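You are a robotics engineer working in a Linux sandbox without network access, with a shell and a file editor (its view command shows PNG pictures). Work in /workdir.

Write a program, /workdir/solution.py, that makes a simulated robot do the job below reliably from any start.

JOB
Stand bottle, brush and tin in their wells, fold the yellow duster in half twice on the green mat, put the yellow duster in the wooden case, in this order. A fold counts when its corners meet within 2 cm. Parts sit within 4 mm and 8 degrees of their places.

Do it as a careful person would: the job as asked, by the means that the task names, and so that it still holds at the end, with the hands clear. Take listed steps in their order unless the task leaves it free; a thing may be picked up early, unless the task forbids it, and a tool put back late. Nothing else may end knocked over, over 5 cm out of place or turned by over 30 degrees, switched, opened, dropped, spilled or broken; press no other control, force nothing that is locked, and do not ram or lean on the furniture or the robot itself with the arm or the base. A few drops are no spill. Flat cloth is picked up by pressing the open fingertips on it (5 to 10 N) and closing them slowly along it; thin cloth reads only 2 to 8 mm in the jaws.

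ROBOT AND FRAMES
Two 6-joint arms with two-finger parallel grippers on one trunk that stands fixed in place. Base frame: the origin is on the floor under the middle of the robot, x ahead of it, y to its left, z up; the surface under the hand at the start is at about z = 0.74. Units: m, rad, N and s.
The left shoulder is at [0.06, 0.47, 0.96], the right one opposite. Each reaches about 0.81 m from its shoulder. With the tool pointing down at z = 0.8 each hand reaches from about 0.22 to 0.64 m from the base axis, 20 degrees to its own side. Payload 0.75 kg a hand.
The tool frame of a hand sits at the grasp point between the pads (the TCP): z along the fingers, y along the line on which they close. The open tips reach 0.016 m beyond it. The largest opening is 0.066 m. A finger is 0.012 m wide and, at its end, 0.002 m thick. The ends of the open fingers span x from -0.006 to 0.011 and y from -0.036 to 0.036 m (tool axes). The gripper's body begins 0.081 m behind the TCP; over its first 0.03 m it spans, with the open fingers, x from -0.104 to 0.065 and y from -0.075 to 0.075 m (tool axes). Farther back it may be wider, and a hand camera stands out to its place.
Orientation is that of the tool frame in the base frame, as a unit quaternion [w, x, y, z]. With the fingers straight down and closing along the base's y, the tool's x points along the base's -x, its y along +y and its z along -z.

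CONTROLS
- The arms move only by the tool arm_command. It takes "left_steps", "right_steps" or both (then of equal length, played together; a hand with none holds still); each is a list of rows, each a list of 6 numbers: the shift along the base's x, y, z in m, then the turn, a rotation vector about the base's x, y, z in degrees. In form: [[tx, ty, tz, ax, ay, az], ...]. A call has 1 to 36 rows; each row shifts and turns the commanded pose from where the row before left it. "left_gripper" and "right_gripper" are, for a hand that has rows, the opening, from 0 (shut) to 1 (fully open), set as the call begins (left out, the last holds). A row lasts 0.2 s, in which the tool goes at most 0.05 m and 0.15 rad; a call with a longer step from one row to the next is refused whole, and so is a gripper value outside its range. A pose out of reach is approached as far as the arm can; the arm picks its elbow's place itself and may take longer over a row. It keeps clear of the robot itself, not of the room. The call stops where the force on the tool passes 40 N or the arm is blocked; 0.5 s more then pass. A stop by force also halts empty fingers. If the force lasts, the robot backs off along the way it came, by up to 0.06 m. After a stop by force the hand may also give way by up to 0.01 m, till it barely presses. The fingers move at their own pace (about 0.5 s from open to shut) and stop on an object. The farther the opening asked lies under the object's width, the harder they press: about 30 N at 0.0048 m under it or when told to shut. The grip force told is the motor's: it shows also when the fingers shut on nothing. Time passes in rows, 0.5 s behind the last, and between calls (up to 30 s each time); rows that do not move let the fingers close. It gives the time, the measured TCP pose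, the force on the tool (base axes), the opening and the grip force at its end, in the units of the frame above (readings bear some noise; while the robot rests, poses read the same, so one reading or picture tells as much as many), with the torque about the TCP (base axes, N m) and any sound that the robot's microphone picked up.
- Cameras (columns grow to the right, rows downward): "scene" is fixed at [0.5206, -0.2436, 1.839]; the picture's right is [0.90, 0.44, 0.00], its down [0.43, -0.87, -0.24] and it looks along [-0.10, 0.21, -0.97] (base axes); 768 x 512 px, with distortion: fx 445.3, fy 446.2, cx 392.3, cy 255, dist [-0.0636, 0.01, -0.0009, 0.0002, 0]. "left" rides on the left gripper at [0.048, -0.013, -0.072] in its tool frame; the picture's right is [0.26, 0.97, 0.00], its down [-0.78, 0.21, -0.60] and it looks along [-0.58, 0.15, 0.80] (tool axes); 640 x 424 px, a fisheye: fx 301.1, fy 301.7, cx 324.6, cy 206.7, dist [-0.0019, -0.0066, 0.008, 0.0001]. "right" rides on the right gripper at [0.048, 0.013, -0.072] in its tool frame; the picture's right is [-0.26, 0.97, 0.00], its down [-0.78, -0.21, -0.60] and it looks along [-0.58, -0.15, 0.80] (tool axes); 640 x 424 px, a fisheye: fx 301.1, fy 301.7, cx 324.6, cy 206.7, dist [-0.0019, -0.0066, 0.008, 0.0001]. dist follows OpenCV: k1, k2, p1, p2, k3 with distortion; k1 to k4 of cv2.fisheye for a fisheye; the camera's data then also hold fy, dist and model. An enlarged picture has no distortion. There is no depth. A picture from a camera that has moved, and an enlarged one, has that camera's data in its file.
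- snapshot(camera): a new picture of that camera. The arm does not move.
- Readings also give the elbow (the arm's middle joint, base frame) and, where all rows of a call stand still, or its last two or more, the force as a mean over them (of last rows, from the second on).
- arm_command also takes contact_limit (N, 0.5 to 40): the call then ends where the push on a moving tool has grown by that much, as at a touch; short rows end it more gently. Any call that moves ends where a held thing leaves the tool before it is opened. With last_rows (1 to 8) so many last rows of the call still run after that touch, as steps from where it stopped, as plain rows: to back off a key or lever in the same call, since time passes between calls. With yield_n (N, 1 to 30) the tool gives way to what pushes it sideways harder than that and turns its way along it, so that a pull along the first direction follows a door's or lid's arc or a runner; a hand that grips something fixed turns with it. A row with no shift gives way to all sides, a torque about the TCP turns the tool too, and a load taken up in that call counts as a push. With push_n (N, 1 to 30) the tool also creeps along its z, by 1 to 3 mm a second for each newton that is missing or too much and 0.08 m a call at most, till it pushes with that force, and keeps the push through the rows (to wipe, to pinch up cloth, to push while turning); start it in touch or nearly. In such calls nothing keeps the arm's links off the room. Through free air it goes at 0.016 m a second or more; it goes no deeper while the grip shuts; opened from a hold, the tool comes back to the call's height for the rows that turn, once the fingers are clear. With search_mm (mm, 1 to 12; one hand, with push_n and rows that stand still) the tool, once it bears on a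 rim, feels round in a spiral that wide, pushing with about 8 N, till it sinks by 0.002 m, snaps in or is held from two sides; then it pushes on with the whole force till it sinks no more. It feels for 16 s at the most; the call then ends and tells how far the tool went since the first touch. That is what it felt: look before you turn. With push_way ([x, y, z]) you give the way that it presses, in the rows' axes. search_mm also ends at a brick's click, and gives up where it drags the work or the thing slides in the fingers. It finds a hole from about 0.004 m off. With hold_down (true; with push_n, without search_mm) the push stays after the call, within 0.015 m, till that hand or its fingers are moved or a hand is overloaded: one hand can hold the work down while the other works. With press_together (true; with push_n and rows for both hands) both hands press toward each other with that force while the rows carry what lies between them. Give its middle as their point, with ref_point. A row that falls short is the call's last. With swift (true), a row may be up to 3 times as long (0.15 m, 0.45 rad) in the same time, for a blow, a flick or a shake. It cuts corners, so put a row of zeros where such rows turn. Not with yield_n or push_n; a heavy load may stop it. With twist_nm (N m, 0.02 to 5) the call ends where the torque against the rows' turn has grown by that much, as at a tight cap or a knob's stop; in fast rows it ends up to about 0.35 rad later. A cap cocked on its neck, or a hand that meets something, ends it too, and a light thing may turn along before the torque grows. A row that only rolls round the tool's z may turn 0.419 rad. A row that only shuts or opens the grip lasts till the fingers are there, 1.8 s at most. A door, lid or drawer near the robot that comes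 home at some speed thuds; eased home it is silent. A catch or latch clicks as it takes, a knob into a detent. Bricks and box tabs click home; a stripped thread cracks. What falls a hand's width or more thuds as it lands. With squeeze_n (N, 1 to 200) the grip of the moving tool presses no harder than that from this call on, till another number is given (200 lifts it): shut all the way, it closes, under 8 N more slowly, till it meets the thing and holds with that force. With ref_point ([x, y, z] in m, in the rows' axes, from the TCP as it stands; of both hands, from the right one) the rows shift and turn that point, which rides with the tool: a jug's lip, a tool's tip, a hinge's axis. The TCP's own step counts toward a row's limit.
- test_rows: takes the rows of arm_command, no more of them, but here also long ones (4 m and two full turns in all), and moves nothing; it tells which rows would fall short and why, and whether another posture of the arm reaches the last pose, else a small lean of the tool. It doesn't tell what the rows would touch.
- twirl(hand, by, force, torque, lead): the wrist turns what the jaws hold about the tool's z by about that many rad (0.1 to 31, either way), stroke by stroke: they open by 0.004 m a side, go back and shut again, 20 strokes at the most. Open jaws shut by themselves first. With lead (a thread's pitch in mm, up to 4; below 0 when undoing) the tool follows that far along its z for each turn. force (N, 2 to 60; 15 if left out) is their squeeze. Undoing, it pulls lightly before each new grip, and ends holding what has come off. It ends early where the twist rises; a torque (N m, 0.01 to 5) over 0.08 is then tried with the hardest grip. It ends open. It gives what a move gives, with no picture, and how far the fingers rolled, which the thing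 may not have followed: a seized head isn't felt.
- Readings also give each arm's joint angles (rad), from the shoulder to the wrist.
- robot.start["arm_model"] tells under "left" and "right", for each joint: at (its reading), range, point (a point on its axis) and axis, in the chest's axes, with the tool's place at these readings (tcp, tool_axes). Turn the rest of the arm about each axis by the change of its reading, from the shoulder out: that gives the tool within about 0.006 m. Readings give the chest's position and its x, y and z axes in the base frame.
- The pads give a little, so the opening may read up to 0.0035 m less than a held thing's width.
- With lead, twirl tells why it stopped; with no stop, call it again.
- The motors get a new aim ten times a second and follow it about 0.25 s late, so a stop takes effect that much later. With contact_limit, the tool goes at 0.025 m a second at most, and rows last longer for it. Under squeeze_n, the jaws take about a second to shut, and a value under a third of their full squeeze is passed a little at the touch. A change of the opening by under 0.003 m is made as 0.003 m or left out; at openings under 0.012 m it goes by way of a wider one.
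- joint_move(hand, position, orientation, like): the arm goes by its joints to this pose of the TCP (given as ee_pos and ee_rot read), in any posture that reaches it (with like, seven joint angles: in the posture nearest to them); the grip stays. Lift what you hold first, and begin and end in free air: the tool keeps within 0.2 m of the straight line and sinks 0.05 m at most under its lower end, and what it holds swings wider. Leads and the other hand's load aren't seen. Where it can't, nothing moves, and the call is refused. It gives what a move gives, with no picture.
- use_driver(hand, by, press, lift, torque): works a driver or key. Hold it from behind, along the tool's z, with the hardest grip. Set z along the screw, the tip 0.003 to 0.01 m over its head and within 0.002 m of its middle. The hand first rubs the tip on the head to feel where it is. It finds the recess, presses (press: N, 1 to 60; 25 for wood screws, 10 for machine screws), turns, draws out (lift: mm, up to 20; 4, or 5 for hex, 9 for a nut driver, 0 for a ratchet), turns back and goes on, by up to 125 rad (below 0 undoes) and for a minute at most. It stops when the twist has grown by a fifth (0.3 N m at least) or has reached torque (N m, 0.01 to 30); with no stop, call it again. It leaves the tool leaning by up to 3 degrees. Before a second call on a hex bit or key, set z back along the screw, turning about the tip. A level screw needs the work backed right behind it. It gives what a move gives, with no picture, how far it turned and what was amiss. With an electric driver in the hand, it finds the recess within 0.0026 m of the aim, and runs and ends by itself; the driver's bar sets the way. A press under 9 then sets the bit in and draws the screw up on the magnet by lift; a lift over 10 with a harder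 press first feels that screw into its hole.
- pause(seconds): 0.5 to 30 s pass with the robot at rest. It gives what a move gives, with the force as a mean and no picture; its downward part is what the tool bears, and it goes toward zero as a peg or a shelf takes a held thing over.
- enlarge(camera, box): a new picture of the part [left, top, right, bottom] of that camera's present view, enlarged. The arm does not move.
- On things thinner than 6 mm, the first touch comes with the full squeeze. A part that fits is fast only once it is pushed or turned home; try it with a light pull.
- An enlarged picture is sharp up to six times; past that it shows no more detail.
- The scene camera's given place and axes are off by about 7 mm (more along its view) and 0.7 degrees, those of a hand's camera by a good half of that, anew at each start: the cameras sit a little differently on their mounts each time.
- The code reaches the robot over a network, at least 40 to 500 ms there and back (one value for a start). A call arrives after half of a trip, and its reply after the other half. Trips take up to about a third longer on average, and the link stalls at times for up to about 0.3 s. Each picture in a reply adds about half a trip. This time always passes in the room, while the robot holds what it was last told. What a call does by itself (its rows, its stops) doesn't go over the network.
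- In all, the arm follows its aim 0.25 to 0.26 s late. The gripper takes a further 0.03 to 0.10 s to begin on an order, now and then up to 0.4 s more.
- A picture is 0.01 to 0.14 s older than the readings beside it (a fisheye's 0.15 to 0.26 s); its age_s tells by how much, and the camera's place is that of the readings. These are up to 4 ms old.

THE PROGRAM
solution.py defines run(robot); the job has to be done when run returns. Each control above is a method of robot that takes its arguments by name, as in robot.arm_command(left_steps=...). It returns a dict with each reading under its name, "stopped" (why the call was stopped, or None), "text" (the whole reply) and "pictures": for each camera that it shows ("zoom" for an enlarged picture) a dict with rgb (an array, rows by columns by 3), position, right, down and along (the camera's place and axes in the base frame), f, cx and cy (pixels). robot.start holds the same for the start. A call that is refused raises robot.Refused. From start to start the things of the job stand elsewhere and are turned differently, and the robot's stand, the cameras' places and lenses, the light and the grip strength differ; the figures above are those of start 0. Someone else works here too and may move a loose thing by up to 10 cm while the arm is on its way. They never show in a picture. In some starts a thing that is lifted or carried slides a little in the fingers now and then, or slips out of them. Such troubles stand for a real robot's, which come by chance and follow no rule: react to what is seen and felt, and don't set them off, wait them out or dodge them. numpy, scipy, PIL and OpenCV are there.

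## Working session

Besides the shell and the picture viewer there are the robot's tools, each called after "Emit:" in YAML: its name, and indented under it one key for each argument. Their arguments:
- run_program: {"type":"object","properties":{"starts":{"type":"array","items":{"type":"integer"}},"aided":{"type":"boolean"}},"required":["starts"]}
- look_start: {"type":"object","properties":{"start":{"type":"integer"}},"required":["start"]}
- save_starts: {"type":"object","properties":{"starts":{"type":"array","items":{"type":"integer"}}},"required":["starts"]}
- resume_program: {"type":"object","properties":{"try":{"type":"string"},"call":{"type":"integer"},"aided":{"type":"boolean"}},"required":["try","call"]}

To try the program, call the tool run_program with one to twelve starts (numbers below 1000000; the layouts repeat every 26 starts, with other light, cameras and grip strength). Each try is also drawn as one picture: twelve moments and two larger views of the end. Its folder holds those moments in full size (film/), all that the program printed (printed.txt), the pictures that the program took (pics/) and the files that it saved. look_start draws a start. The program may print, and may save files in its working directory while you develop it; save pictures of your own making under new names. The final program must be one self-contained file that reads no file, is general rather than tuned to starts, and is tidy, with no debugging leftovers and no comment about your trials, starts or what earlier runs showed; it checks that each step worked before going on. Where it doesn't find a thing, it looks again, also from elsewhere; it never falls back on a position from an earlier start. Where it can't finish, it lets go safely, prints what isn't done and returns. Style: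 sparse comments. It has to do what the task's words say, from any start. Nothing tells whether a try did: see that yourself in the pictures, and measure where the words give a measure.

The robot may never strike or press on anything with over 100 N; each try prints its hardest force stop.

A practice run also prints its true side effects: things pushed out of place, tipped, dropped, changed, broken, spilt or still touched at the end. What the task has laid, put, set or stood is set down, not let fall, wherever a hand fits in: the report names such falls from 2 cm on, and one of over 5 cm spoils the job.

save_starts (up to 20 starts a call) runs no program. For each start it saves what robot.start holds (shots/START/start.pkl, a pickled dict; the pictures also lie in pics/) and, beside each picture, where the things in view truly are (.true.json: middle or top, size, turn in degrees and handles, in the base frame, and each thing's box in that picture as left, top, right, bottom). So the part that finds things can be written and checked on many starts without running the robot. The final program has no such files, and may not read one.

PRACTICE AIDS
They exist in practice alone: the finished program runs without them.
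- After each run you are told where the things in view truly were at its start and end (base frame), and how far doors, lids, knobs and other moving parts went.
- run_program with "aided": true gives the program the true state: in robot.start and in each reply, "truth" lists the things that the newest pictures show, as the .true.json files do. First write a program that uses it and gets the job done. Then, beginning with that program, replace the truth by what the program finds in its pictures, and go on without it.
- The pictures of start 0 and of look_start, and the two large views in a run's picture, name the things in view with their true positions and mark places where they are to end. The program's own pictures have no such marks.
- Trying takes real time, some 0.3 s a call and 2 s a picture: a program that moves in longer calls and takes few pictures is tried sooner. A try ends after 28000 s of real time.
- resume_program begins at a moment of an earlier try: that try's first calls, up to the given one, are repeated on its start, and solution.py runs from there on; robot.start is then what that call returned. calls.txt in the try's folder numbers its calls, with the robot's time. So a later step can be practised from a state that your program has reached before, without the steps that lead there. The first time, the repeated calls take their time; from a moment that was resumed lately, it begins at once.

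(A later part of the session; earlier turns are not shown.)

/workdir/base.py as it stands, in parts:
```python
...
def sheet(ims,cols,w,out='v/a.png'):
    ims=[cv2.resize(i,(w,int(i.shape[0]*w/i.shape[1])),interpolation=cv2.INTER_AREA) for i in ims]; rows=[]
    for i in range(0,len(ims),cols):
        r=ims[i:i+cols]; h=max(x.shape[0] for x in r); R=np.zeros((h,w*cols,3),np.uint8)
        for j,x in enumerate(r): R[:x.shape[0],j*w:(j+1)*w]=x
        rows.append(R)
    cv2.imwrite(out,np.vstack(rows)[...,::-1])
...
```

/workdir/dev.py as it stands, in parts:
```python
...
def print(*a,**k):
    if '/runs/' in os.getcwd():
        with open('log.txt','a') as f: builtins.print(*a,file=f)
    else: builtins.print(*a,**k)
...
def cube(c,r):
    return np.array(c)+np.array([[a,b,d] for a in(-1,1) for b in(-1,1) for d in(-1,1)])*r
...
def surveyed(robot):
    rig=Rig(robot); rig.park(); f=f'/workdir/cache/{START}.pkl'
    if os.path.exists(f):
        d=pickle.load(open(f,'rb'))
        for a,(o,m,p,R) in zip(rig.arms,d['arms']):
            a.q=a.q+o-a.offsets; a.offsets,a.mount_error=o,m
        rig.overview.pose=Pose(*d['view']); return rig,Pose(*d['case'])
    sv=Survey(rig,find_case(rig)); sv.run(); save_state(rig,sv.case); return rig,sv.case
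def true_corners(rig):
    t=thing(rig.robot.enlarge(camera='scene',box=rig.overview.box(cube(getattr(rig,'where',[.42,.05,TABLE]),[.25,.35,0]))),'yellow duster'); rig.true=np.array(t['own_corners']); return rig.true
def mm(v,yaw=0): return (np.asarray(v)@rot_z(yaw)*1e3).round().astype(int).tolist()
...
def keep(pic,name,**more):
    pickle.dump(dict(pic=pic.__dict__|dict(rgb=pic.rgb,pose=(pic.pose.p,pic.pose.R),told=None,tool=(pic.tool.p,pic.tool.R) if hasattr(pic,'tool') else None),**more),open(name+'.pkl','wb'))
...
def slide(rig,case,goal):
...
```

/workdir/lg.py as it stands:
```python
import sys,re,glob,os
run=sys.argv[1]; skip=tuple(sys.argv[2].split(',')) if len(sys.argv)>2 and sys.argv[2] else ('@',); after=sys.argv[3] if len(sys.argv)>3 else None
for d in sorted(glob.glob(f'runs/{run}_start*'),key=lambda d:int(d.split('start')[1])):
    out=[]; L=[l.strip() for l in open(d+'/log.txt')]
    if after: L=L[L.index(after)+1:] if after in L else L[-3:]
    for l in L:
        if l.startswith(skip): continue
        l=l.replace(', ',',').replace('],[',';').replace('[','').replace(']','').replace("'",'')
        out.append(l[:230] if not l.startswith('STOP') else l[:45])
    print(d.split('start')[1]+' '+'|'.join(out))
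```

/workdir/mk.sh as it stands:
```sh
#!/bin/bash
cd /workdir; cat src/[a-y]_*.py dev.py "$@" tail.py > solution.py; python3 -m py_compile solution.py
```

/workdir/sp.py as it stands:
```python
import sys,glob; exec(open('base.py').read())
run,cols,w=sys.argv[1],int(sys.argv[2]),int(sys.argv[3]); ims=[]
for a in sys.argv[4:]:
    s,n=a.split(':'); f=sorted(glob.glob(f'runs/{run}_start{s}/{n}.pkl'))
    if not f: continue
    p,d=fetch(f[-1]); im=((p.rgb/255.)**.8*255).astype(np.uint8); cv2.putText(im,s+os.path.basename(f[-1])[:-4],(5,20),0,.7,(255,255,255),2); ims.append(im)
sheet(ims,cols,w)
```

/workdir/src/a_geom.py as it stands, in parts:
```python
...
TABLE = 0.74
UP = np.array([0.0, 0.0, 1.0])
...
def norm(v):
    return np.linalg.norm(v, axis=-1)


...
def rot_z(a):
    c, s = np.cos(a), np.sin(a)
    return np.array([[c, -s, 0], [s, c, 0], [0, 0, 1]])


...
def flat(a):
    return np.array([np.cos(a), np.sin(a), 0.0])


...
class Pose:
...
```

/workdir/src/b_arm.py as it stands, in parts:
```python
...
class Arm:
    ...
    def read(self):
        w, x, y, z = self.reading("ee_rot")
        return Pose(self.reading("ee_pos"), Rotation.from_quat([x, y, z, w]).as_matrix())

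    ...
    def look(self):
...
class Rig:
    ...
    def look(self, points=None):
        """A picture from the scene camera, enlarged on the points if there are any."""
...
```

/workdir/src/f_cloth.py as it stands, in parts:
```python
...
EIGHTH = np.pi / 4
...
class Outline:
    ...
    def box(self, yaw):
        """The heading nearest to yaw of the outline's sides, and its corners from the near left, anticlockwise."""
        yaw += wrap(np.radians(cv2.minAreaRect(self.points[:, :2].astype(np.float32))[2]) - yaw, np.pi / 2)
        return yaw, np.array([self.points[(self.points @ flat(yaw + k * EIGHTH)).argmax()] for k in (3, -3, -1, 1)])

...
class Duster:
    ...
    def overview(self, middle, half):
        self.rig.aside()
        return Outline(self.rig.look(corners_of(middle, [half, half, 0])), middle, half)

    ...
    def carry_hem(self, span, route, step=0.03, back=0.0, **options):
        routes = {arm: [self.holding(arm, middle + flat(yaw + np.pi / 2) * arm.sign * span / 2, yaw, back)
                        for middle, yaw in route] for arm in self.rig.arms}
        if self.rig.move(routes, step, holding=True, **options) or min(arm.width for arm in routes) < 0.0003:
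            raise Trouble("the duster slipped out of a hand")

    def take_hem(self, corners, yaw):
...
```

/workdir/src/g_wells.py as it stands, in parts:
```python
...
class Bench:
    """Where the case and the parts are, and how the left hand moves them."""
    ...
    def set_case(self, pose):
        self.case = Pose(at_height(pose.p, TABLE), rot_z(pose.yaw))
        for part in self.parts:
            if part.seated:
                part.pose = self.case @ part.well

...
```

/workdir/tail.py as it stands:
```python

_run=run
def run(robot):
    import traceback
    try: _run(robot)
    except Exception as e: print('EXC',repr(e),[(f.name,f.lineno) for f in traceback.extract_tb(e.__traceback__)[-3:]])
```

```bash
cd /workdir && for r in 028 029 030 031 036 037; do echo "== $r"; for d in runs/${r}_start*; do f=$d/log.txt; [ -f $f ] || f=$d/printed.txt; grep -hE "^(variant|e2|e3|z4|up|CASE|sw)" $f | sed 's/, /,/g; s/\],\[/;/g; s/[][]//g' | cut -c1-75 | grep -vE "^CASE w|^CASE  w" | tr '\n' '|'; echo; done; done | cut -c1-260; grep -n "low_drag\|def corner_take" -A7 old/cl8.py | sed -n '1,12p' | cut -c1-200; tail -25 runs/036_start2/solution.py | cut -c1-220 | head -20
```

```text
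== 028
variant 2 -0.15 0.045 0|e2 -6,28,0;-4,17,6;-132,51,0|
variant 4 0.25 0.025 0|e2 -11,29,0;-17,30,17;-132,69,0|
variant 0 0 0.045 0|e2 2,18,0;7,48,14;-146,95,0|
variant 5 -0.15 0.025 0|e2 -18,39,0;2,19,40;-89,78,0|
variant 6 0 0.045 1|e2 -26,40,0;-11,32,25;-135,76,1|
variant 9 0 0.025 1|e2 -7,18,0;20,27,8;-1,26,3|z4 3,60,67,1|e3 21,-13,0;217,118,13;213,119,14|
variant 3 0 0.025 0|e2 -17,36,8;18,2,9;-119,19,5|
variant 7 0.25 0.045 1|e2 -3,9,18;-19,13,10;-159,60,0|
variant 8 -0.15 0.045 1|e2 -9,20,0;4,30,16;-10,25,8|z4 40,77,73,2|e3 147,101,-8;160,114,6;151,113,3|
variant 10 0.25 0.025 1|e2 -3,22,0;21,32,8;4,23,18|z4 1,53,65,1|e3 5,-20,0;194,114,23;203,103,23|
variant 11 -0.15 0.025 1|e2 -8,33,0;0,20,20;-147,54,0|
variant 1 0.25 0.045 0|e2 1,18,1;7,42,15;0,28,17|z4 1,50,72,1|e3 17,-14,1;186,117,15;199,103,10|
== 029
variant 2 (5,4,16,0.6) 0.006 0 (5,8,22,0.7)|e2 -5,0,3;-19,-15,8;-151,49,0|
variant 4 (4,9,9,0.7) 0.006 0 (4,14,14,0.8)|e2 -2,0,6;-16,-9,8;-153,58,1|
variant 0 (4,5,5,0.7) 0.006 0 (4,14,14,0.8)|e2 0,17,0;-14,5,18;-30,7,13|z4 38,43,24,1|e3 113,-27,-15;-161,-48,-20;-130,-38,-20|
variant 5 (5,4,16,0.6) 0.006 1 (0,4)|e2 -4,11,0;1,-35,30;-159,61,0|
variant 6 (4,5,5,0.7) 0.012 0 (5,8,22,0.7)|e2 -20,20,6;3,-6,1;-12,-5,5|z4 8,57,57,1|e3 16,-17,0;237,41,5;254,82,16|
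variant 9 (4,5,5,0.7) 0.012 1 (0,4)|e2 -16,10,1;0,-41,8;-103,50,0|
variant 3 (4,5,5,0.7) 0.006 1 (0.012,4)|e2 1,2,3;2,-3,19;-91,55,0|
variant 7 (4,9,9,0.7) 0.012 1 (0.012,4)|e2 -5,10,2;-7,-11,19;-139,59,0|
variant 8 (5,4,16,0.6) 0.012 0 (4,14,14,0.8)|e2 13,-2,1;-1,-57,2;-3,-24,14|
variant 10 (4,9,9,0.7) 0.012 0 (5,8,22,0.7)|e2 54,32,25;-31,41,-1;-142,-30,0|
variant 11 (5,4,16,0.6) 0.012 1 (0.012,4)|e2 -3,12,5;15,-16,16;-112,69,0|
variant 1 (4,9,9,0.7) 0.006 1 (0,4)|e2 4,-1,2;-6,-41,4;-129,59,0|
== 030
variant 2 (0.008,4,12,0.2) 0 (0.012,6,18,0.7)|e2 2,-3,3;-279,-4,0;-287,-17,0|
variant 4 (0.008,5,5,0.8) 0 (0.012,8,8,0.8)|e2 -30,28,3;-6,-3,13;-148,66,0|
variant 0 (0.008,2,2,0.2) 0 (0.012,8,8,0.8)|e2 -10,8,0;14,-38,0;-24,10,6|z4 4,35,16,1|e3 49,34,-4;119,-25,-4;66,46,-4|
variant 5 (0.008,4,12,0.8) 1 (0,0.01)|e2 3,4,3;6,-14,8;-105,65,0|
variant 6 (0.016,2,2,0.2) 0 (0.012,6,18,0.7)|e2 -18,18,0;12,-8,1;-16,6,3|z4 2,33,40,1|e3 32,-31,0;290,29,5;269,52,7|
variant 9 (0.016,2,2,0.8) 1 (0,0.01)|e2 -7,6,0;20,-3,17;1,7,12|z4 44,55,62,1|e3 54,70,3;65,98,22;60,98,16|
variant 3 (0.008,2,2,0.8) 1 (0.012,0.01)|e2 -9,2,0;15,-29,4;9,6,4|z4 52,47,63,52|e3 -11,20,9;-6,4,3;0,40,9|
variant 7 (0.016,5,5,0.2) 1 (0.012,0.01)|e2 3,-14,17;-90,-51,2;-6,-16,8|
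variant 8 (0.016,4,12,0.2) 0 (0.012,8,8,0.8)|e2 -28,27,0;26,-25,29;-128,-20,13|
variant 10 (0.016,5,5,0.8) 0 (0.012,6,18,0.7)|e2 -12,17,0;14,-14,15;-119,64,0|
variant 11 (0.016,4,12,0.8) 1 (0.012,0.01)|e2 6,7,0;-13,-24,37;-118,56,0|
variant 1 (0.008,5,5,0.2) 1 (0,0.01)|e2 -10,10,0;-18,-62,2;-126,67,0|
== 031
variant 2 0.004 6 0.032|e2 -7,6,3;-15,-1,13;-147,62,0|
variant 4 0.004 3 0.048|e2 14,-6,1;-1,-13,16;-19,-18,23|z4 63,75,82,48|e3 15,-6,12;-15,5,18;-30,8,17|
variant 0 0.004 0 0.032|e2 -6,5,2;-36,7,17;-126,50,2|
variant 5 0.004 6 0.048|e2 -7,8,1;-19,-14,9;-34,-9,7|z4 77,75,70,55|e3 13,-3,23;-10,-11,21;-21,-10,9|
variant 6 0.01 0 0.032|e2 10,4,3;-3,-15,13;-135,70,0|
variant 9 0.01 0 0.048|e2 5,-3,0;12,-9,12;-164,36,0|
variant 3 0.004 0 0.048|e2 32,6,-15;3,76,-14;-168,-13,-15|
variant 7 0.01 3 0.032|e2 -19,13,0;17,-19,12;8,13,3|z4 5,82,84,1|e3 18,-18,5;212,85,13;205,100,14|
variant 8 0.01 6 0.032|e2 -5,8,3;-12,-18,12;-191,52,0|
variant 10 0.01 3 0.048|e2 0,10,1;20,-16,10;3,-14,18|z4 64,75,86,1|e3 197,110,-19;205,97,-7;169,133,1|
variant 11 0.01 6 0.048|e2 -9,15,0;-14,-3,18;-30,-5,7|z4 76,98,89,66|e3 112,47,21;100,-9,-1;94,-12,27|
variant 1 0.004 3 0.032|e2 -12,19,1;30,-14,9;-20,-6,5|
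== 036
variant 2|e2 -18,13,34;-23,15,22;-5,-2,0 max 27/41|up -8,16,29;-10,24,18;-3,3,0 max 26/34|CASE -3,26,13;-13,36,7;-5,6,1 max 38/39|
variant 4|e2 -17,21,37;-28,10,21;-2,2,2 max 30/46|up 22,23,19;-32,21,21;1,1,1 max 54/54|CASE -67,-47,2;-111,-18,2;26,15,3 max 141/141|
variant 0|e2 -6,5,25;-48,6,12;0,-12,0 max 51/53|up 11,6,15;-16,47,7;-10,-3,0 max 50/51|CASE 3,18,13;-46,26,9;-6,-6,0 max 53/54|
variant 5|
variant 6|e2 -13,3,26;-40,0,28;-7,-7,0 max 40/49|up 23,24,2;17,38,13;-9,1,0 max 45/47|CASE 19,91,7;-1,96,6;-3,0,1 max 96/96|
variant 9|
variant 3|e2 -271,-25,7;-289,-3,0;9,7,1 max 299/299|up -158,199,8;-162,233,0;3,12,1 max 284/284|CASE -112,60,-21;-121,87,-8;-8,2,-7 max 149/149|
variant 7|e2 17,5,7;1,31,25;-11,-4,1 max 36/44|up 23,-12,0;25,12,19;-14,6,0 max 41/44|CASE 5,-9,0;-22,-10,24;-5,-10,0 max 27/36|
variant 8|e2 -4,-9,18;-174,132,0;-122,13,0 max 221/221|up 5,23,7;22,218,43;-57,116,0 max 219/223|CASE 15,55,20;-140,184,23;-79,65,-3 max 231/232|
variant 10|e2 11,-2,12;-33,17,10;-21,-13,0 max 49/49|up 34,5,2;-5,43,13;-21,6,0 max 55/56|CASE 7,8,2;-50,12,15;1,8,1 max 57/59|
variant 11|e2 -17,16,31;-38,24,21;-7,-11,0 max 47/51|up 23,21,6;16,52,29;-13,2,0 max 58/65|CASE 2,78,7;-31,80,19;-9,-2,0 max 86/88|
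variant 1|e2 -54,-67,12;55,-83,0;-10,-15,0 max 110/111|up -73,-23,12;-18,-81,1;-16,-6,0 max 83/83|CASE 55,-74,0;89,-86,2;17,-36,0 max 124/124|
== 037
variant 2|e2 -8,5,24;-14,10,18;-1,4,1 max 17/26|sw -9,-12,0;-9,-10,2;-1,4,1 max 18/18|up -7,-8,3;-11,-1,6;-1,6,1 max 15/15|CASE 4,11,10;0,26,6;7,17,0 max 26/27|
variant 4|e2 -49,21,35;-210,-21,-1;-9,-6,1 max 211/211|sw -32,17,25;-210,-21,0;-10,-10,1 max 211/211|up -30,10,20;-190,12,0;-12,-10,0 max 190/190|CASE -17,21,13;-140,30,21;-5,4,2 max 143/145|
variant 0|e2 9,-10,31;-11,-13,15;-1,-18,0 max 21/34|sw 17,-20,20;-10,-19,10;-1,-18,0 max 26/33|up 20,-24,0;-15,-22,4;-2,-17,0 max 35/35|CASE 24,-23,0;-13,-22,2;1,-13,0 max 36/37|
variant 5|e2 -34,13,4;-255,-16,9;-6,6,1 max 256/256|sw -34,13,4;-255,-16,9;-6,6,1 max 256/256|up -21,29,1;-232,32,0;-9,4,1 max 234/234|CASE -36,14,14;-151,-29,16;-16,-3,1 max 154/155|
variant 6|e2 -11,1,30;-40,2,12;-9,-10,0 max 40/41|sw 13,-35,17;-14,-26,11;-9,-10,1 max 37/41|up 18,-33,12;-19,-17,9;-10,-10,1 max 40/40|CASE 20,-21,4;-22,-8,11;-8,-1,0 max 44/45|
variant 9|e2 -4,10,26;-198,-3,0;15,5,1 max 214/214|sw -3,4,18;-198,-3,0;15,5,1 max 214/214|up -2,11,10;-184,39,0;18,6,0 max 205/205|CASE -4,16,17;-155,-5,0;16,13,1 max 172/172|
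variant 3|e2 -13,-23,11;-47,11,5;-19,-19,0 max 48/49|sw -12,-33,3;-43,-14,6;-20,-22,0 max 45/45|up -7,-19,4;-47,2,6;-18,-22,0 max 47/47|CASE 6,13,7;-31,35,7;-9,1,1 max 46/47|
variant 7|
variant 8|e2 -5,15,32;-27,22,14;11,4,0 max 42/45|sw 8,2,21;-18,7,13;11,4,0 max 29/32|up 9,-1,16;-19,13,9;12,4,0 max 33/34|CASE 12,7,11;-10,24,8;9,6,0 max 28/28|
variant 10|e2 -54,14,32;-211,-24,0;-14,4,11 max 213/213|sw -54,14,32;-211,-24,0;-14,4,11 max 213/213|up -31,30,11;-194,19,0;-2,24,11 max 195/195|CASE -16,58,9;-113,16,0;0,27,10 max 114/114|
variant 11|e2 6,5,33;-23,-4,23;-5,-9,0 max 31/38|sw 10,-2,27;-20,-14,17;-5,-9,0 max 32/34|up 15,-5,18;-24,-11,9;-6,-7,0 max 39/40|CASE 25,3,11;-10,-2,14;-1,1,1 max 35/35|
variant 1|
26:def low_drag(rig,T,e1,e2,home,more,z):
27-    L=rig.left; k=np.array([T(i) for i in range(4)]); m=k.mean(0); d1,d2=(k-m)@e1,(k-m)@e2
28-    if np.ptp(d1)>.05 or np.ptp(d2)>.05: return
29-    turn=wrap(-np.pi/2-heading(e1)); R=rot_z(turn); K=m+e1*d1.min()+e2*d2.min(); g0=unit(e1+e2); h=heading(g0)
30-    rig.travel({L:reach_pose(L,K+g0*.024,h)+UP*.05},grips={L:.066},rest=1); L.look(); p=corner_take(rig,L,K,h,.024,more,.008); L.look()
31-    o=home+[-.095,.073,.005]+R@(p-m); t=h+turn
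32-    carry(rig,L,[(p+UP*z,h)],.008,False,0); heights(rig,'z4')
33-    carry(rig,L,[(o+[.06,-.15,z],h+turn*.2),(o+[.04,-.06,z],h+turn*.7),(o+[.01,-.012,z*.5],t),(o+UP*.01,t)],.015,True,0); L.look()
        e=np.pi*.75; route=[(c+[.0,-.14,.05],-1.3),(c+[0,-.06,.055],-1.4),(c+[0,.02,.045],-1.4),(c+[-.015,.06,.035],-1.2),(c+[-.05,.06,.02],-.85),(c+[-.055,.057,.008],-.8)]
    elif mode==1: # hang
        e=np.pi*.75; t=flat(e); route=[(p+UP*.11-g*0,h),(p+g*.03+UP*.21,h),(c-t*.09+UP*.21,-.8),(c-t*.085+UP*.165,-.8),(c-t*.035+UP*.13,-.8),(c+t*.02+UP*.07,-.8),(c+t*(r+.005)+UP*.025,-.8),(c+t*(r+.01)+UP*.008,-.8)]
    else:
        t=flat(np.pi*.7); route=[(c-t*.16+UP*.06,-1.2),(c-t*.07+UP*.07,-1),(c+UP*.06,-.9),(c+t*(r+.005)+UP*.03,-.85),(c+t*(r+.012)+UP*.008,-.85)]
    L.follow([L.reach(q,tool_axes(a,.1)) for q,a in route],.015); gaps(rig,'in',0,ALL); print('w',L.width)
    L.grip(.04,4); L.follow([L.aim+UP*.02,L.aim+UP*.07],.01); rig.aside(); gaps(rig,'CASE',0,ALL); rig.look(cube(c,[.14,.14,0]))
def run(robot):
    rig,case=surveyed(robot); L,R=rig.arms
    V=[2,8,10,3,13,22,28,34,36,29,39,48].index(START); print('variant',V)
    home=np.array([.42,.38,TABLE]); slide(rig,case,home); d=Duster(rig)
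    yaw,k=d.overview(np.array([.5,-.17,TABLE]),.33).box(0)
    below,yaw=d.first_fold(k,yaw); gaps(rig,'e1',yaw,[(0,3),(1,2)])
    for a in rig.arms: keep(a.look(),'f'+a.side,true=rig.true,below=below[a],yaw=yaw)
    m=(below[L]+below[R])/2+flat(yaw)*.06
    yaw,k=d.overview(m,.22).box(yaw)
    m,s,v=d.second_fold(k[0],k[1]); o=d.overview(m,.13); gaps(rig,'e2',heading(s),ALL); keep(L.look(),'x',true=rig.true)
    yaw,k=o.box(heading(s))
    transport(d,k[0],heading(k[2]-k[0]),home,V%3)
```

```bash
cd /workdir && python3 -c "
exec(open('base.py').read())
ims=[]
def zoomed(s,n): 
    return sorted(glob.glob(f'runs/053_start{s}/pics/*.png'))
fs=['runs/053_start22/pics/169_left.png','runs/053_start22/pics/203_zoom.png']+[f for f in zoomed(3,0) if 'left' in f][-1:]+[f for f in zoomed(2,0) if 'zoom' in f][-13:-12]
for f in fs:
    im=cv2.imread(f)[...,::-1].copy(); ims.append(im)
    g=np.log(cv2.GaussianBlur(im.astype(np.float32),(0,0),1.2)+6).mean(-1); g=g-cv2.GaussianBlur(g,(0,0),8)
    ims.append(np.dstack([np.clip(128+g*1500,0,255).astype(np.uint8)]*3))
sheet(ims,2,640)"
```

```text
(no output)
```

View /workdir/v/a.png

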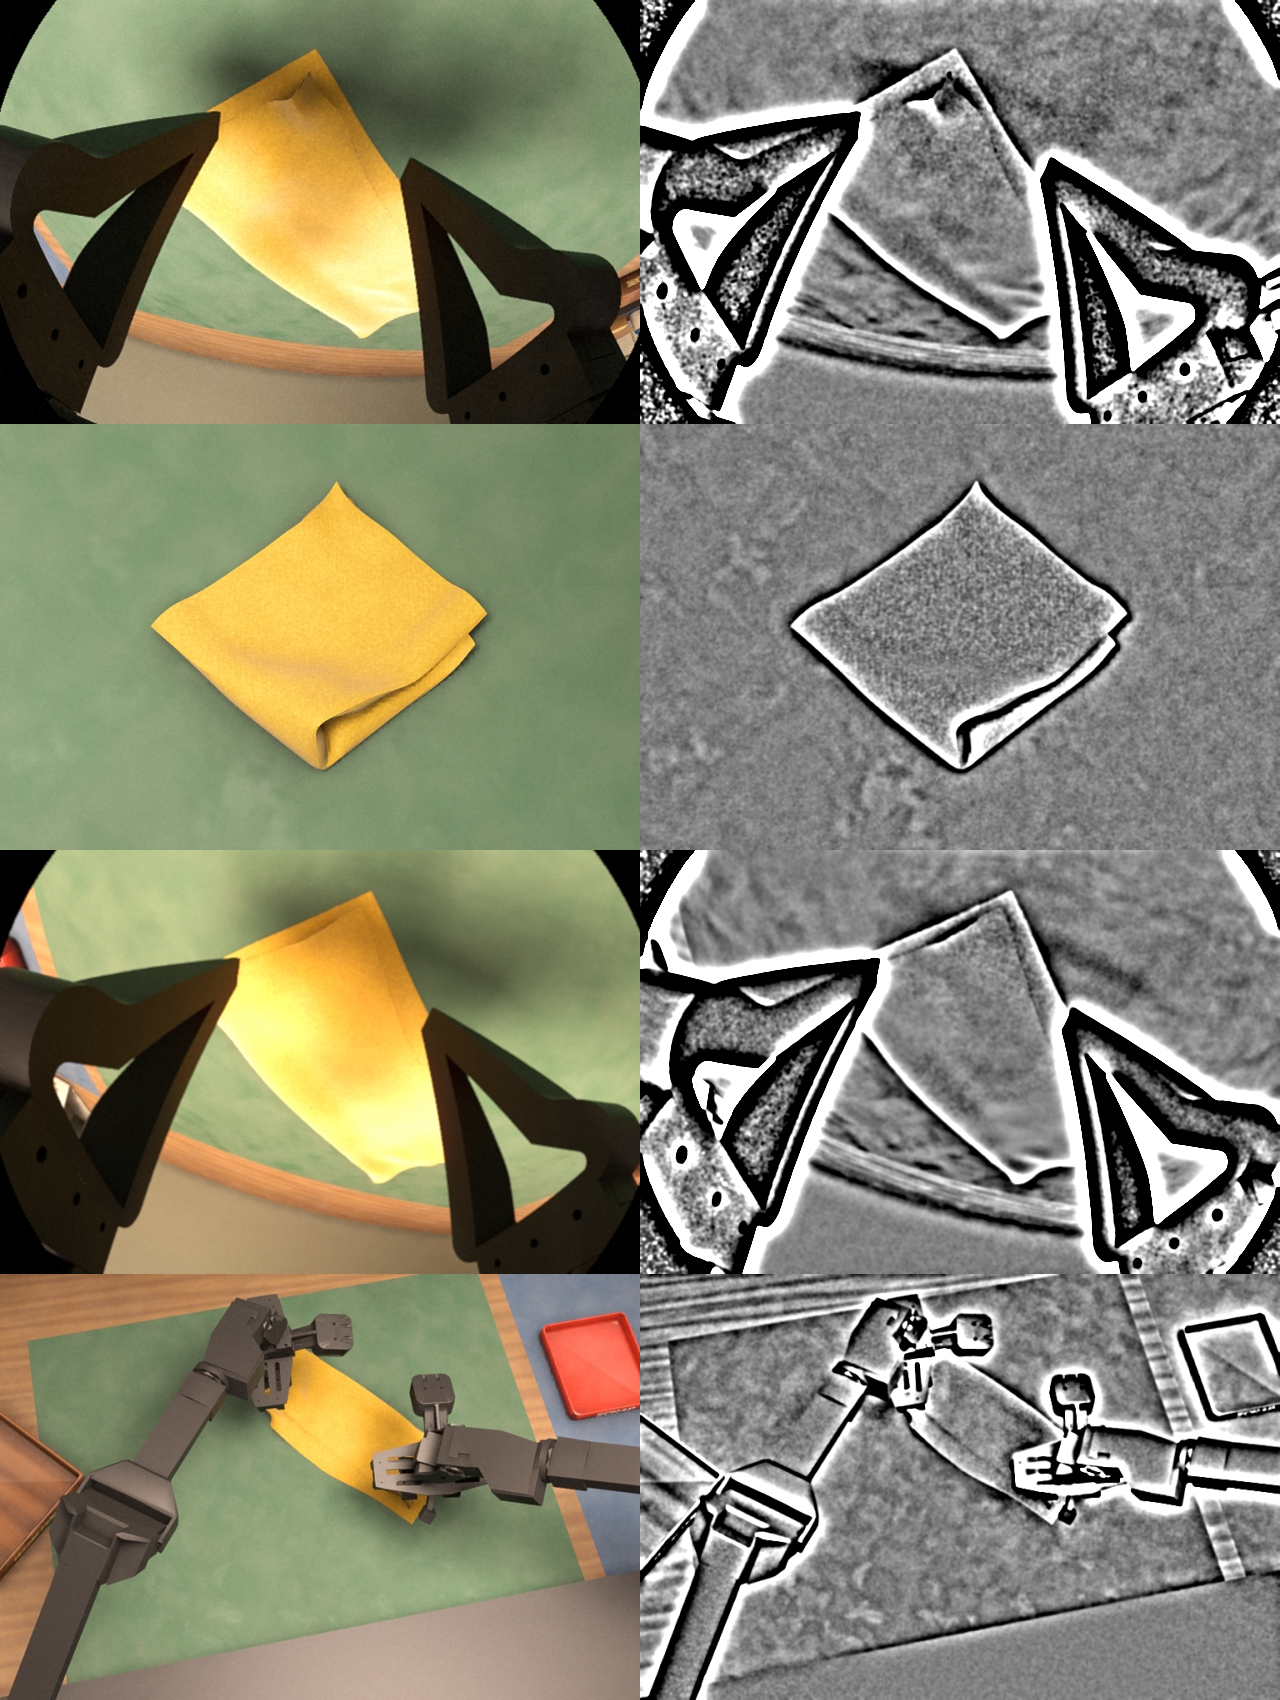

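```bash
cd /workdir && ls runs/053_start2/pics | grep png | sed -n '30,60p' | tr '\n' ' '; ls runs/053_start10/film; python3 -c "
exec(open('base.py').read())
ims=[]
fs=sorted(glob.glob('runs/053_start2/pics/*.png'))
i=[k for k,f in enumerate(fs) if 'right' in f]; i=[k for k in i if k>20]
for f in fs[i[0]-1:i[0]+8]+sorted(glob.glob('runs/053_start10/film/*'))[-3:]:
    im=cv2.imread(f)[...,::-1].copy(); cv2.putText(im,os.path.basename(f),(5,25),0,.8,(255,255,255),2); ims.append(im)
sheet(ims,4,400)"
```

```text
114_left.png 118_left.png 126_left.png 131_left.png 133_left.png 141_left.png 148_left.png 151_left.png 153_left.png 159_left.png 161_left.png 163_left.png 165_left.png 173_left.png 181_left.png 193_zoom.png 195_zoom.png 198_left.png 199_right.png 211_left.png 212_right.png 213_zoom.png 218_zoom.png 221_zoom.png 224_zoom.png 226_left.png 239_right.png 240_zoom.png 242_right.png 244_right.png 247_right.png 00_0s.png
01_15s.png
02_32s.png
03_52s.png
04_70s.png
05_87s.png
06_112s.png
07_132s.png
08_156s.png
09_185s.png
10_218s.png
11_258s.png
```

View /workdir/v/a.png

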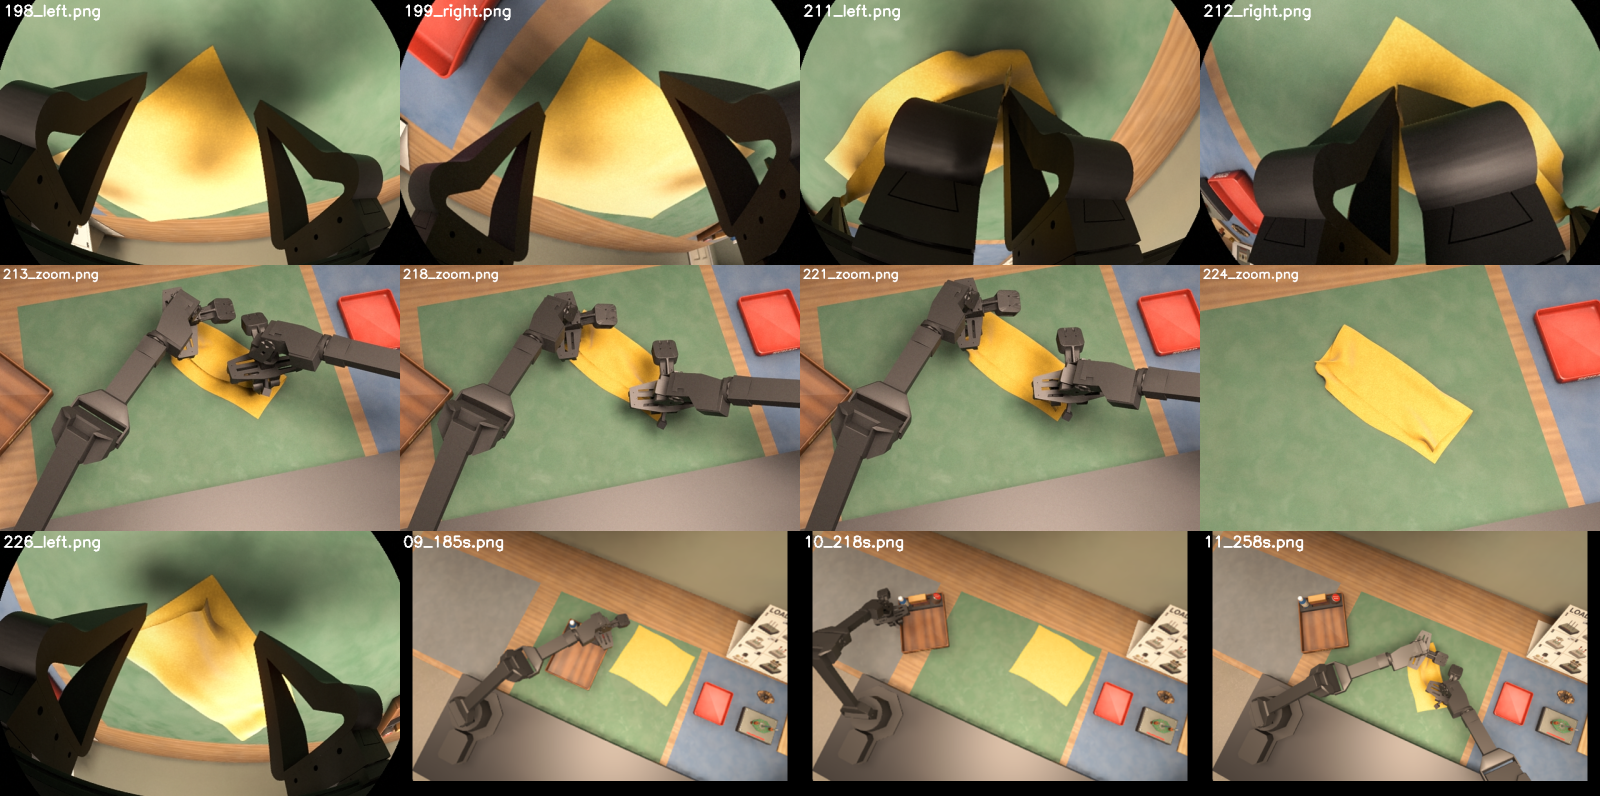

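```bash
cd /workdir && cat >> dev.py <<'E'
def cloth_ready(robot):
    rig,case=surveyed(robot); b=Bench(rig,case); b.see_case=lambda guess=None: b.set_case(guess or b.case)
    b.slide(Pose([.4,.27,TABLE])); b.slide(Pose([.5,.53,TABLE],rot_z(EIGHTH))); del b.see_case
    return rig,b
E
cat > e32.py <<'E'
def run(robot):
    rig,b=cloth_ready(robot); d=Duster(rig); L,R=rig.arms
    yaw,corners=d.overview(np.array([.5,-.17,TABLE]),.33).box(0)
    k=true_corners(rig); drop=norm(corners[2:].mean(0)-corners[:2].mean(0))-.7*d.DEPTH
    a,c=d.take_hem(corners[:2],yaw); gauge=[a-k[0],c-k[1]]
    k2=true_corners(rig); print('tip',[mm(k2[i]-k[i],yaw-s*EIGHTH) for i,s in((0,1),(1,-1))],[mm(arm.tip-p,yaw-arm.sign*EIGHTH) for arm,p in((L,a),(R,c))])
    middle,span=(a+c)/2,norm(a-c)-d.SLACK; hem,u=d.HEM,flat(d.YAW)
    d.carry_hem(span,[(middle+UP*.025,yaw)],.008,free=False)
    d.carry_hem(span,[(middle+drop*(.25*flat(yaw)+.6*UP),yaw),((middle+hem)/2+drop*.15*flat(yaw)+UP*(drop+.025),(yaw+d.YAW)/2),(hem-u*.04+UP*(drop+.025),d.YAW)])
    old=[(-.04,.025),(-.015,-.005),(.05,-.04),(.09,-.05)]
    new=[(-.09,.025),(-.07,.005),(-.04,-.012),(.0,-.022),(.05,-.04),(.09,-.06)]
    for i,(slack_,route) in enumerate([(.032,old),(.032,new),(.018,new),(.008,new),(.018,old)]):
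        span=norm(a-c)-slack_
        d.carry_hem(span,[(hem+u*route[0][0]+UP*(drop+route[0][1]),d.YAW)],rest=5)
        k=true_corners(rig); h=[mm(k[j]-arm.tip,d.YAW) for j,arm in((3,L),(2,R))]; keep(rig.look(cube([.36,.08,.85],[.2,.2,.12])),f'hang{i}')
        d.carry_hem(span,[(hem+u*x+UP*(drop+z),d.YAW) for x,z in route[1:]]+[(hem+u*.55*drop+UP*.46*drop,d.YAW),(hem+u*.136+UP*.09,d.YAW)],.02)
        k=true_corners(rig); print(i,h,'>',[mm(k[j]-hem-np.cross(UP,u)*s*.1445,d.YAW) for j,s in((3,1),(2,-1))],round(norm(k[3]-k[2])*1e3),'w%.1f/%.1f'%(L.width*1e3,R.width*1e3))
        for arm in rig.arms: keep(arm.look(),f'lay{i}{arm.side[0]}',true=k)
        d.carry_hem(span,[(hem+u*.08+UP*(drop+.03),d.YAW)])
E
./mk.sh e32.py
```

```text
(no output)
```

Emit:
run_program:
  starts: [2,3,10,22,0,14]
  aided: true

```text
start 2: the program ran to its end; ended at 5 s after 1 calls; force stops 0; side effects: none; picture: runs/054_start2/film.png
truly, at the start (base frame, m): fluid bottle middle [0.62, 0.411, 0.782], turned -1.0 degrees; record brush middle [0.516, 0.405, 0.759], turned -2.0 degrees; putty tin middle [0.314, 0.382, 0.757], turned -145.0 degrees; yellow duster middle [0.555, -0.097, 0.74], its own corners [[0.384, 0.004, 0.741], [0.474, -0.271, 0.741], [0.717, -0.196, 0.741], [0.627, 0.078, 0.743]], 100% lying open; green mat top [0.435, 0.07, 0.74], turned 90.0 degrees; wooden case top [0.496, 0.21, 0.745], turned -90.0 degrees
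truly, at the end (base frame, m): fluid bottle middle [0.62, 0.411, 0.782], turned -1.0 degrees; record brush middle [0.516, 0.405, 0.759], turned -2.0 degrees; putty tin middle [0.314, 0.382, 0.757], turned -145.0 degrees; yellow duster middle [0.555, -0.097, 0.74], its own corners [[0.384, 0.004, 0.741], [0.474, -0.271, 0.741], [0.717, -0.196, 0.741], [0.627, 0.078, 0.743]], 100% lying open; green mat top [0.435, 0.07, 0.74], turned 90.0 degrees; wooden case top [0.496, 0.21, 0.745], turned -90.0 degrees; switch spacer middle [0.475, -0.632, 0.807], turned -90.0 degrees; switch spacer middle [0.475, -0.568, 0.807], turned -90.0 degrees; green wafer middle [0.475, -0.6, 0.795], turned -90.0 degrees; switch spacer middle [0.475, -0.568, 0.783], turned -90.0 degrees; selector base middle [0.475, -0.6, 0.8], turned -90.0 degrees; new wafer middle [0.45, -0.795, 0.765], turned -90.0 degrees; scale plate middle [0.545, -0.795, 0.764], turned -90.0 degrees; parking board middle [0.55, -0.795, 0.751], turned -90.0 degrees; scrap tray middle [0.49, -0.4, 0.752], turned -90.0 degrees

start 3: the program ran to its end; ended at 5 s after 1 calls; force stops 0; side effects: none; picture: runs/054_start3/film.png
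truly, at the start (base frame, m): fluid bottle middle [0.598, 0.371, 0.782], turned 158.0 degrees; record brush middle [0.685, 0.352, 0.759], turned 141.0 degrees; putty tin middle [0.308, 0.308, 0.757], turned 151.0 degrees; yellow duster middle [0.498, -0.175, 0.74], its own corners [[0.372, -0.02, 0.741], [0.362, -0.309, 0.741], [0.615, -0.323, 0.741], [0.625, -0.035, 0.743]], 100% lying open; green mat top [0.435, 0.02, 0.74], turned 90.0 degrees; wooden case top [0.496, 0.16, 0.745], turned -90.0 degrees
truly, at the end (base frame, m): fluid bottle middle [0.598, 0.371, 0.782], turned 158.0 degrees; record brush middle [0.685, 0.352, 0.759], turned 141.0 degrees; putty tin middle [0.308, 0.308, 0.757], turned 151.0 degrees; yellow duster middle [0.498, -0.175, 0.74], its own corners [[0.372, -0.02, 0.741], [0.362, -0.309, 0.741], [0.615, -0.323, 0.741], [0.625, -0.035, 0.743]], 100% lying open; green mat top [0.435, 0.02, 0.74], turned 90.0 degrees; wooden case top [0.496, 0.16, 0.745], turned -90.0 degrees; switch spacer middle [0.475, -0.682, 0.807], turned -90.0 degrees; switch spacer middle [0.475, -0.618, 0.807], turned -90.0 degrees; green wafer middle [0.475, -0.65, 0.795], turned -90.0 degrees; switch spacer middle [0.475, -0.618, 0.783], turned -90.0 degrees; selector base middle [0.475, -0.65, 0.8], turned -90.0 degrees; new wafer middle [0.45, -0.845, 0.765], turned -90.0 degrees; scrap tray middle [0.49, -0.45, 0.752], turned -90.0 degrees; scale plate middle [0.545, -0.845, 0.764], turned -90.0 degrees; parking board middle [0.55, -0.845, 0.751], turned -90.0 degrees

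start 10: the program ran to its end; ended at 6 s after 1 calls; force stops 0; side effects: none; picture: runs/054_start10/film.png
truly, at the start (base frame, m): fluid bottle middle [0.644, 0.43, 0.782], turned 54.0 degrees; record brush middle [0.479, 0.422, 0.759], turned 15.0 degrees; putty tin middle [0.575, 0.385, 0.757], turned -39.0 degrees; yellow duster middle [0.55, -0.104, 0.74], its own corners [[0.44, 0.063, 0.741], [0.401, -0.224, 0.741], [0.651, -0.264, 0.741], [0.691, 0.022, 0.743]], 100% lying open; green mat top [0.435, 0.07, 0.74], turned 90.0 degrees; wooden case top [0.496, 0.21, 0.745], turned -90.0 degrees; wooden case middle [0.525, 0.21, 0.755], turned -90.0 degrees
truly, at the end (base frame, m): fluid bottle middle [0.644, 0.43, 0.782], turned 54.0 degrees; record brush middle [0.479, 0.422, 0.759], turned 15.0 degrees; putty tin middle [0.575, 0.385, 0.757], turned -39.0 degrees; yellow duster middle [0.55, -0.104, 0.74], its own corners [[0.44, 0.063, 0.741], [0.401, -0.224, 0.741], [0.651, -0.264, 0.741], [0.691, 0.022, 0.743]], 100% lying open; green mat top [0.435, 0.07, 0.74], turned 90.0 degrees; wooden case top [0.496, 0.21, 0.745], turned -90.0 degrees; switch spacer middle [0.475, -0.632, 0.807], turned -90.0 degrees; green wafer middle [0.475, -0.6, 0.795], turned -90.0 degrees; switch spacer middle [0.475, -0.568, 0.807], turned -90.0 degrees; switch spacer middle [0.475, -0.568, 0.783], turned -90.0 degrees; new wafer middle [0.45, -0.795, 0.765], turned -90.0 degrees; selector base middle [0.475, -0.6, 0.8], turned -90.0 degrees; scale plate middle [0.545, -0.795, 0.764], turned -90.0 degrees; parking board middle [0.55, -0.795, 0.751], turned -90.0 degrees

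start 22: the program ran to its end; ended at 5 s after 1 calls; force stops 0; side effects: none; picture: runs/054_start22/film.png
truly, at the start (base frame, m): fluid bottle middle [0.701, 0.239, 0.782], turned -169.0 degrees; record brush middle [0.372, 0.361, 0.759], turned 133.0 degrees; putty tin middle [0.455, 0.34, 0.757], turned 44.0 degrees; yellow duster middle [0.549, -0.145, 0.74], its own corners [[0.435, 0.018, 0.741], [0.403, -0.27, 0.741], [0.655, -0.303, 0.741], [0.686, -0.015, 0.743]], 100% lying open; green mat top [0.435, 0.02, 0.74], turned 90.0 degrees; wooden case top [0.496, 0.16, 0.745], turned -90.0 degrees; wooden case middle [0.525, 0.16, 0.755], turned -90.0 degrees
truly, at the end (base frame, m): fluid bottle middle [0.701, 0.239, 0.782], turned -169.0 degrees; record brush middle [0.372, 0.361, 0.759], turned 133.0 degrees; putty tin middle [0.455, 0.34, 0.757], turned 44.0 degrees; yellow duster middle [0.549, -0.145, 0.74], its own corners [[0.435, 0.018, 0.741], [0.403, -0.27, 0.741], [0.655, -0.303, 0.741], [0.686, -0.015, 0.743]], 100% lying open; green mat top [0.435, 0.02, 0.74], turned 90.0 degrees; wooden case top [0.496, 0.16, 0.745], turned -90.0 degrees; switch spacer middle [0.475, -0.682, 0.807], turned -90.0 degrees; switch spacer middle [0.475, -0.618, 0.807], turned -90.0 degrees; green wafer middle [0.475, -0.65, 0.795], turned -90.0 degrees; selector base middle [0.475, -0.65, 0.8], turned -90.0 degrees; new wafer middle [0.45, -0.845, 0.765], turned -90.0 degrees; scrap tray middle [0.49, -0.45, 0.752], turned -90.0 degrees; scale plate middle [0.545, -0.845, 0.764], turned -90.0 degrees; parking board middle [0.55, -0.845, 0.751], turned -90.0 degrees

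start 0: the program ran to its end; ended at 5 s after 1 calls; force stops 0; side effects: none; picture: runs/054_start0/film.png
truly, at the start (base frame, m): fluid bottle middle [0.514, 0.292, 0.782], turned -84.0 degrees; record brush middle [0.303, 0.301, 0.759], turned 68.0 degrees; putty tin middle [0.591, 0.306, 0.757], turned -131.0 degrees; yellow duster middle [0.525, -0.204, 0.74], its own corners [[0.407, -0.043, 0.741], [0.382, -0.331, 0.741], [0.634, -0.359, 0.741], [0.659, -0.071, 0.743]], 100% lying open; green mat top [0.435, -0.03, 0.74], turned 90.0 degrees; wooden case top [0.496, 0.11, 0.745], turned -90.0 degrees; wooden case middle [0.525, 0.11, 0.755], turned -90.0 degrees
truly, at the end (base frame, m): fluid bottle middle [0.514, 0.292, 0.782], turned -84.0 degrees; record brush middle [0.303, 0.301, 0.759], turned 68.0 degrees; putty tin middle [0.591, 0.306, 0.757], turned -131.0 degrees; yellow duster middle [0.525, -0.204, 0.74], its own corners [[0.407, -0.043, 0.741], [0.382, -0.331, 0.741], [0.634, -0.359, 0.741], [0.659, -0.071, 0.743]], 100% lying open; green mat top [0.435, -0.03, 0.74], turned 90.0 degrees; wooden case top [0.496, 0.11, 0.745], turned -90.0 degrees; switch spacer middle [0.475, -0.668, 0.807], turned -90.0 degrees; switch spacer middle [0.475, -0.732, 0.807], turned -90.0 degrees; green wafer middle [0.475, -0.7, 0.795], turned -90.0 degrees; selector base middle [0.475, -0.7, 0.8], turned -90.0 degrees; scrap tray middle [0.49, -0.5, 0.752], turned -90.0 degrees; new wafer middle [0.45, -0.895, 0.765], turned -90.0 degrees

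start 14: the program ran to its end; ended at 4 s after 1 calls; force stops 0; side effects: none; picture: runs/054_start14/film.png
truly, at the start (base frame, m): fluid bottle middle [0.555, 0.272, 0.782], turned -86.0 degrees; record brush middle [0.319, 0.129, 0.759], turned -114.0 degrees; putty tin middle [0.406, 0.213, 0.757], turned -65.0 degrees; yellow duster middle [0.464, -0.269, 0.74], its own corners [[0.341, -0.111, 0.741], [0.325, -0.4, 0.741], [0.578, -0.42, 0.741], [0.594, -0.132, 0.743]], 100% lying open; green mat top [0.435, -0.08, 0.74], turned 90.0 degrees; wooden case top [0.496, 0.06, 0.745], turned -90.0 degrees; wooden case middle [0.525, 0.06, 0.755], turned -90.0 degrees
truly, at the end (base frame, m): fluid bottle middle [0.555, 0.272, 0.782], turned -86.0 degrees; record brush middle [0.319, 0.129, 0.759], turned -114.0 degrees; putty tin middle [0.406, 0.213, 0.757], turned -65.0 degrees; yellow duster middle [0.464, -0.269, 0.74], its own corners [[0.341, -0.111, 0.741], [0.325, -0.4, 0.741], [0.578, -0.42, 0.741], [0.594, -0.132, 0.743]], 100% lying open; green mat top [0.435, -0.08, 0.74], turned 90.0 degrees; wooden case top [0.496, 0.06, 0.745], turned -90.0 degrees; switch spacer middle [0.475, -0.718, 0.807], turned -90.0 degrees; green wafer middle [0.475, -0.75, 0.795], turned -90.0 degrees; switch spacer middle [0.475, -0.718, 0.783], turned -90.0 degrees; switch spacer middle [0.475, -0.782, 0.807], turned -90.0 degrees; selector base middle [0.475, -0.75, 0.8], turned -90.0 degrees; scrap tray middle [0.49, -0.55, 0.752], turned -90.0 degrees; new wafer middle [0.45, -0.945, 0.765], turned -90.0 degrees
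```

```bash
cd /workdir && python3 lg.py 054 wall | tr '|' '\n'
```

```text
0 EXC AttributeError("NoneType object has no attribute p") (room,898),(<genexpr>,898),(distance,879)
2 EXC AttributeError("NoneType object has no attribute p") (room,898),(<genexpr>,898),(distance,879)
3 EXC AttributeError("NoneType object has no attribute p") (room,898),(<genexpr>,898),(distance,879)
10 EXC AttributeError("NoneType object has no attribute p") (room,898),(<genexpr>,898),(distance,879)
14 EXC AttributeError("NoneType object has no attribute p") (room,898),(<genexpr>,898),(distance,879)
22 EXC AttributeError("NoneType object has no attribute p") (room,898),(<genexpr>,898),(distance,879)
```

```bash
cd /workdir && sed -i 's/rig,case=surveyed(robot); b=Bench(rig,case); b.see_case=lambda/rig,case=surveyed(robot); b=Bench(rig,case); b.parts=[]; b.see_case=lambda/' dev.py && ./mk.sh e32.py
```

```text
(no output)
```

Emit:
run_program:
  starts: [10]
  aided: true

```text
start 10: the program ran to its end; ended at 127 s after 78 calls; force stops 0; side effects: rc cloth is still touched; picture: runs/055_start10/film.png
truly, at the start (base frame, m): fluid bottle middle [0.644, 0.43, 0.782], turned 54.0 degrees; record brush middle [0.479, 0.422, 0.759], turned 15.0 degrees; putty tin middle [0.575, 0.385, 0.757], turned -39.0 degrees; yellow duster middle [0.55, -0.104, 0.74], its own corners [[0.44, 0.063, 0.741], [0.401, -0.224, 0.741], [0.651, -0.264, 0.741], [0.691, 0.022, 0.743]], 100% lying open; green mat top [0.435, 0.07, 0.74], turned 90.0 degrees; wooden case top [0.496, 0.21, 0.745], turned -90.0 degrees; wooden case middle [0.525, 0.21, 0.755], turned -90.0 degrees
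truly, at the end (base frame, m): fluid bottle middle [0.66, 0.434, 0.782], turned 43.0 degrees; record brush middle [0.471, 0.676, 0.759], turned 19.0 degrees; putty tin middle [0.686, 0.53, 0.757], turned 85.0 degrees; yellow duster middle [0.451, -0.018, 0.903], its own corners [[0.525, 0.084, 1.017], [0.344, -0.1, 1.008], [0.318, -0.053, 0.79], [0.548, 0.101, 0.812]], 24% lying open; green mat top [0.435, 0.07, 0.74], turned 90.0 degrees; wooden case top [0.478, 0.504, 0.745], turned -51.0 degrees; scrap tray middle [0.49, -0.4, 0.752], turned -90.0 degrees
```

```bash
cd /workdir && python3 lg.py 055 wall | tr '|' '\n'; python3 sp.py 055 5 320 10:hang0 10:hang1 10:hang2 10:hang3 10:hang4 10:lay0l 10:lay1l 10:lay2l 10:lay3l 10:lay4l 10:lay0r 10:lay1r 10:lay2r 10:lay3r 10:lay4r
```

```text
10 scoop 1:1.9,-1:4.2
tip 5,-6,7;8,-3,6 23,-6,1;22,-1,-1
0 31,18,-210;-28,-29,-216 > 62,-2,1;22,1,1 289 w1.9/1.6
1 0,25,-207;-61,-13,-212 > 57,3,1;8,7,1 289 w1.9/1.6
2 -7,22,-207;-59,-8,-213 > 56,2,1;16,4,1 290 w1.9/1.6
3 4,19,-210;-50,-6,-215 > 42,0,1;11,2,1 289 w1.9/1.6
4 1,16,-210;-53,-12,-214 > 53,-4,1;23,-3,1 289 w1.9/1.6
```

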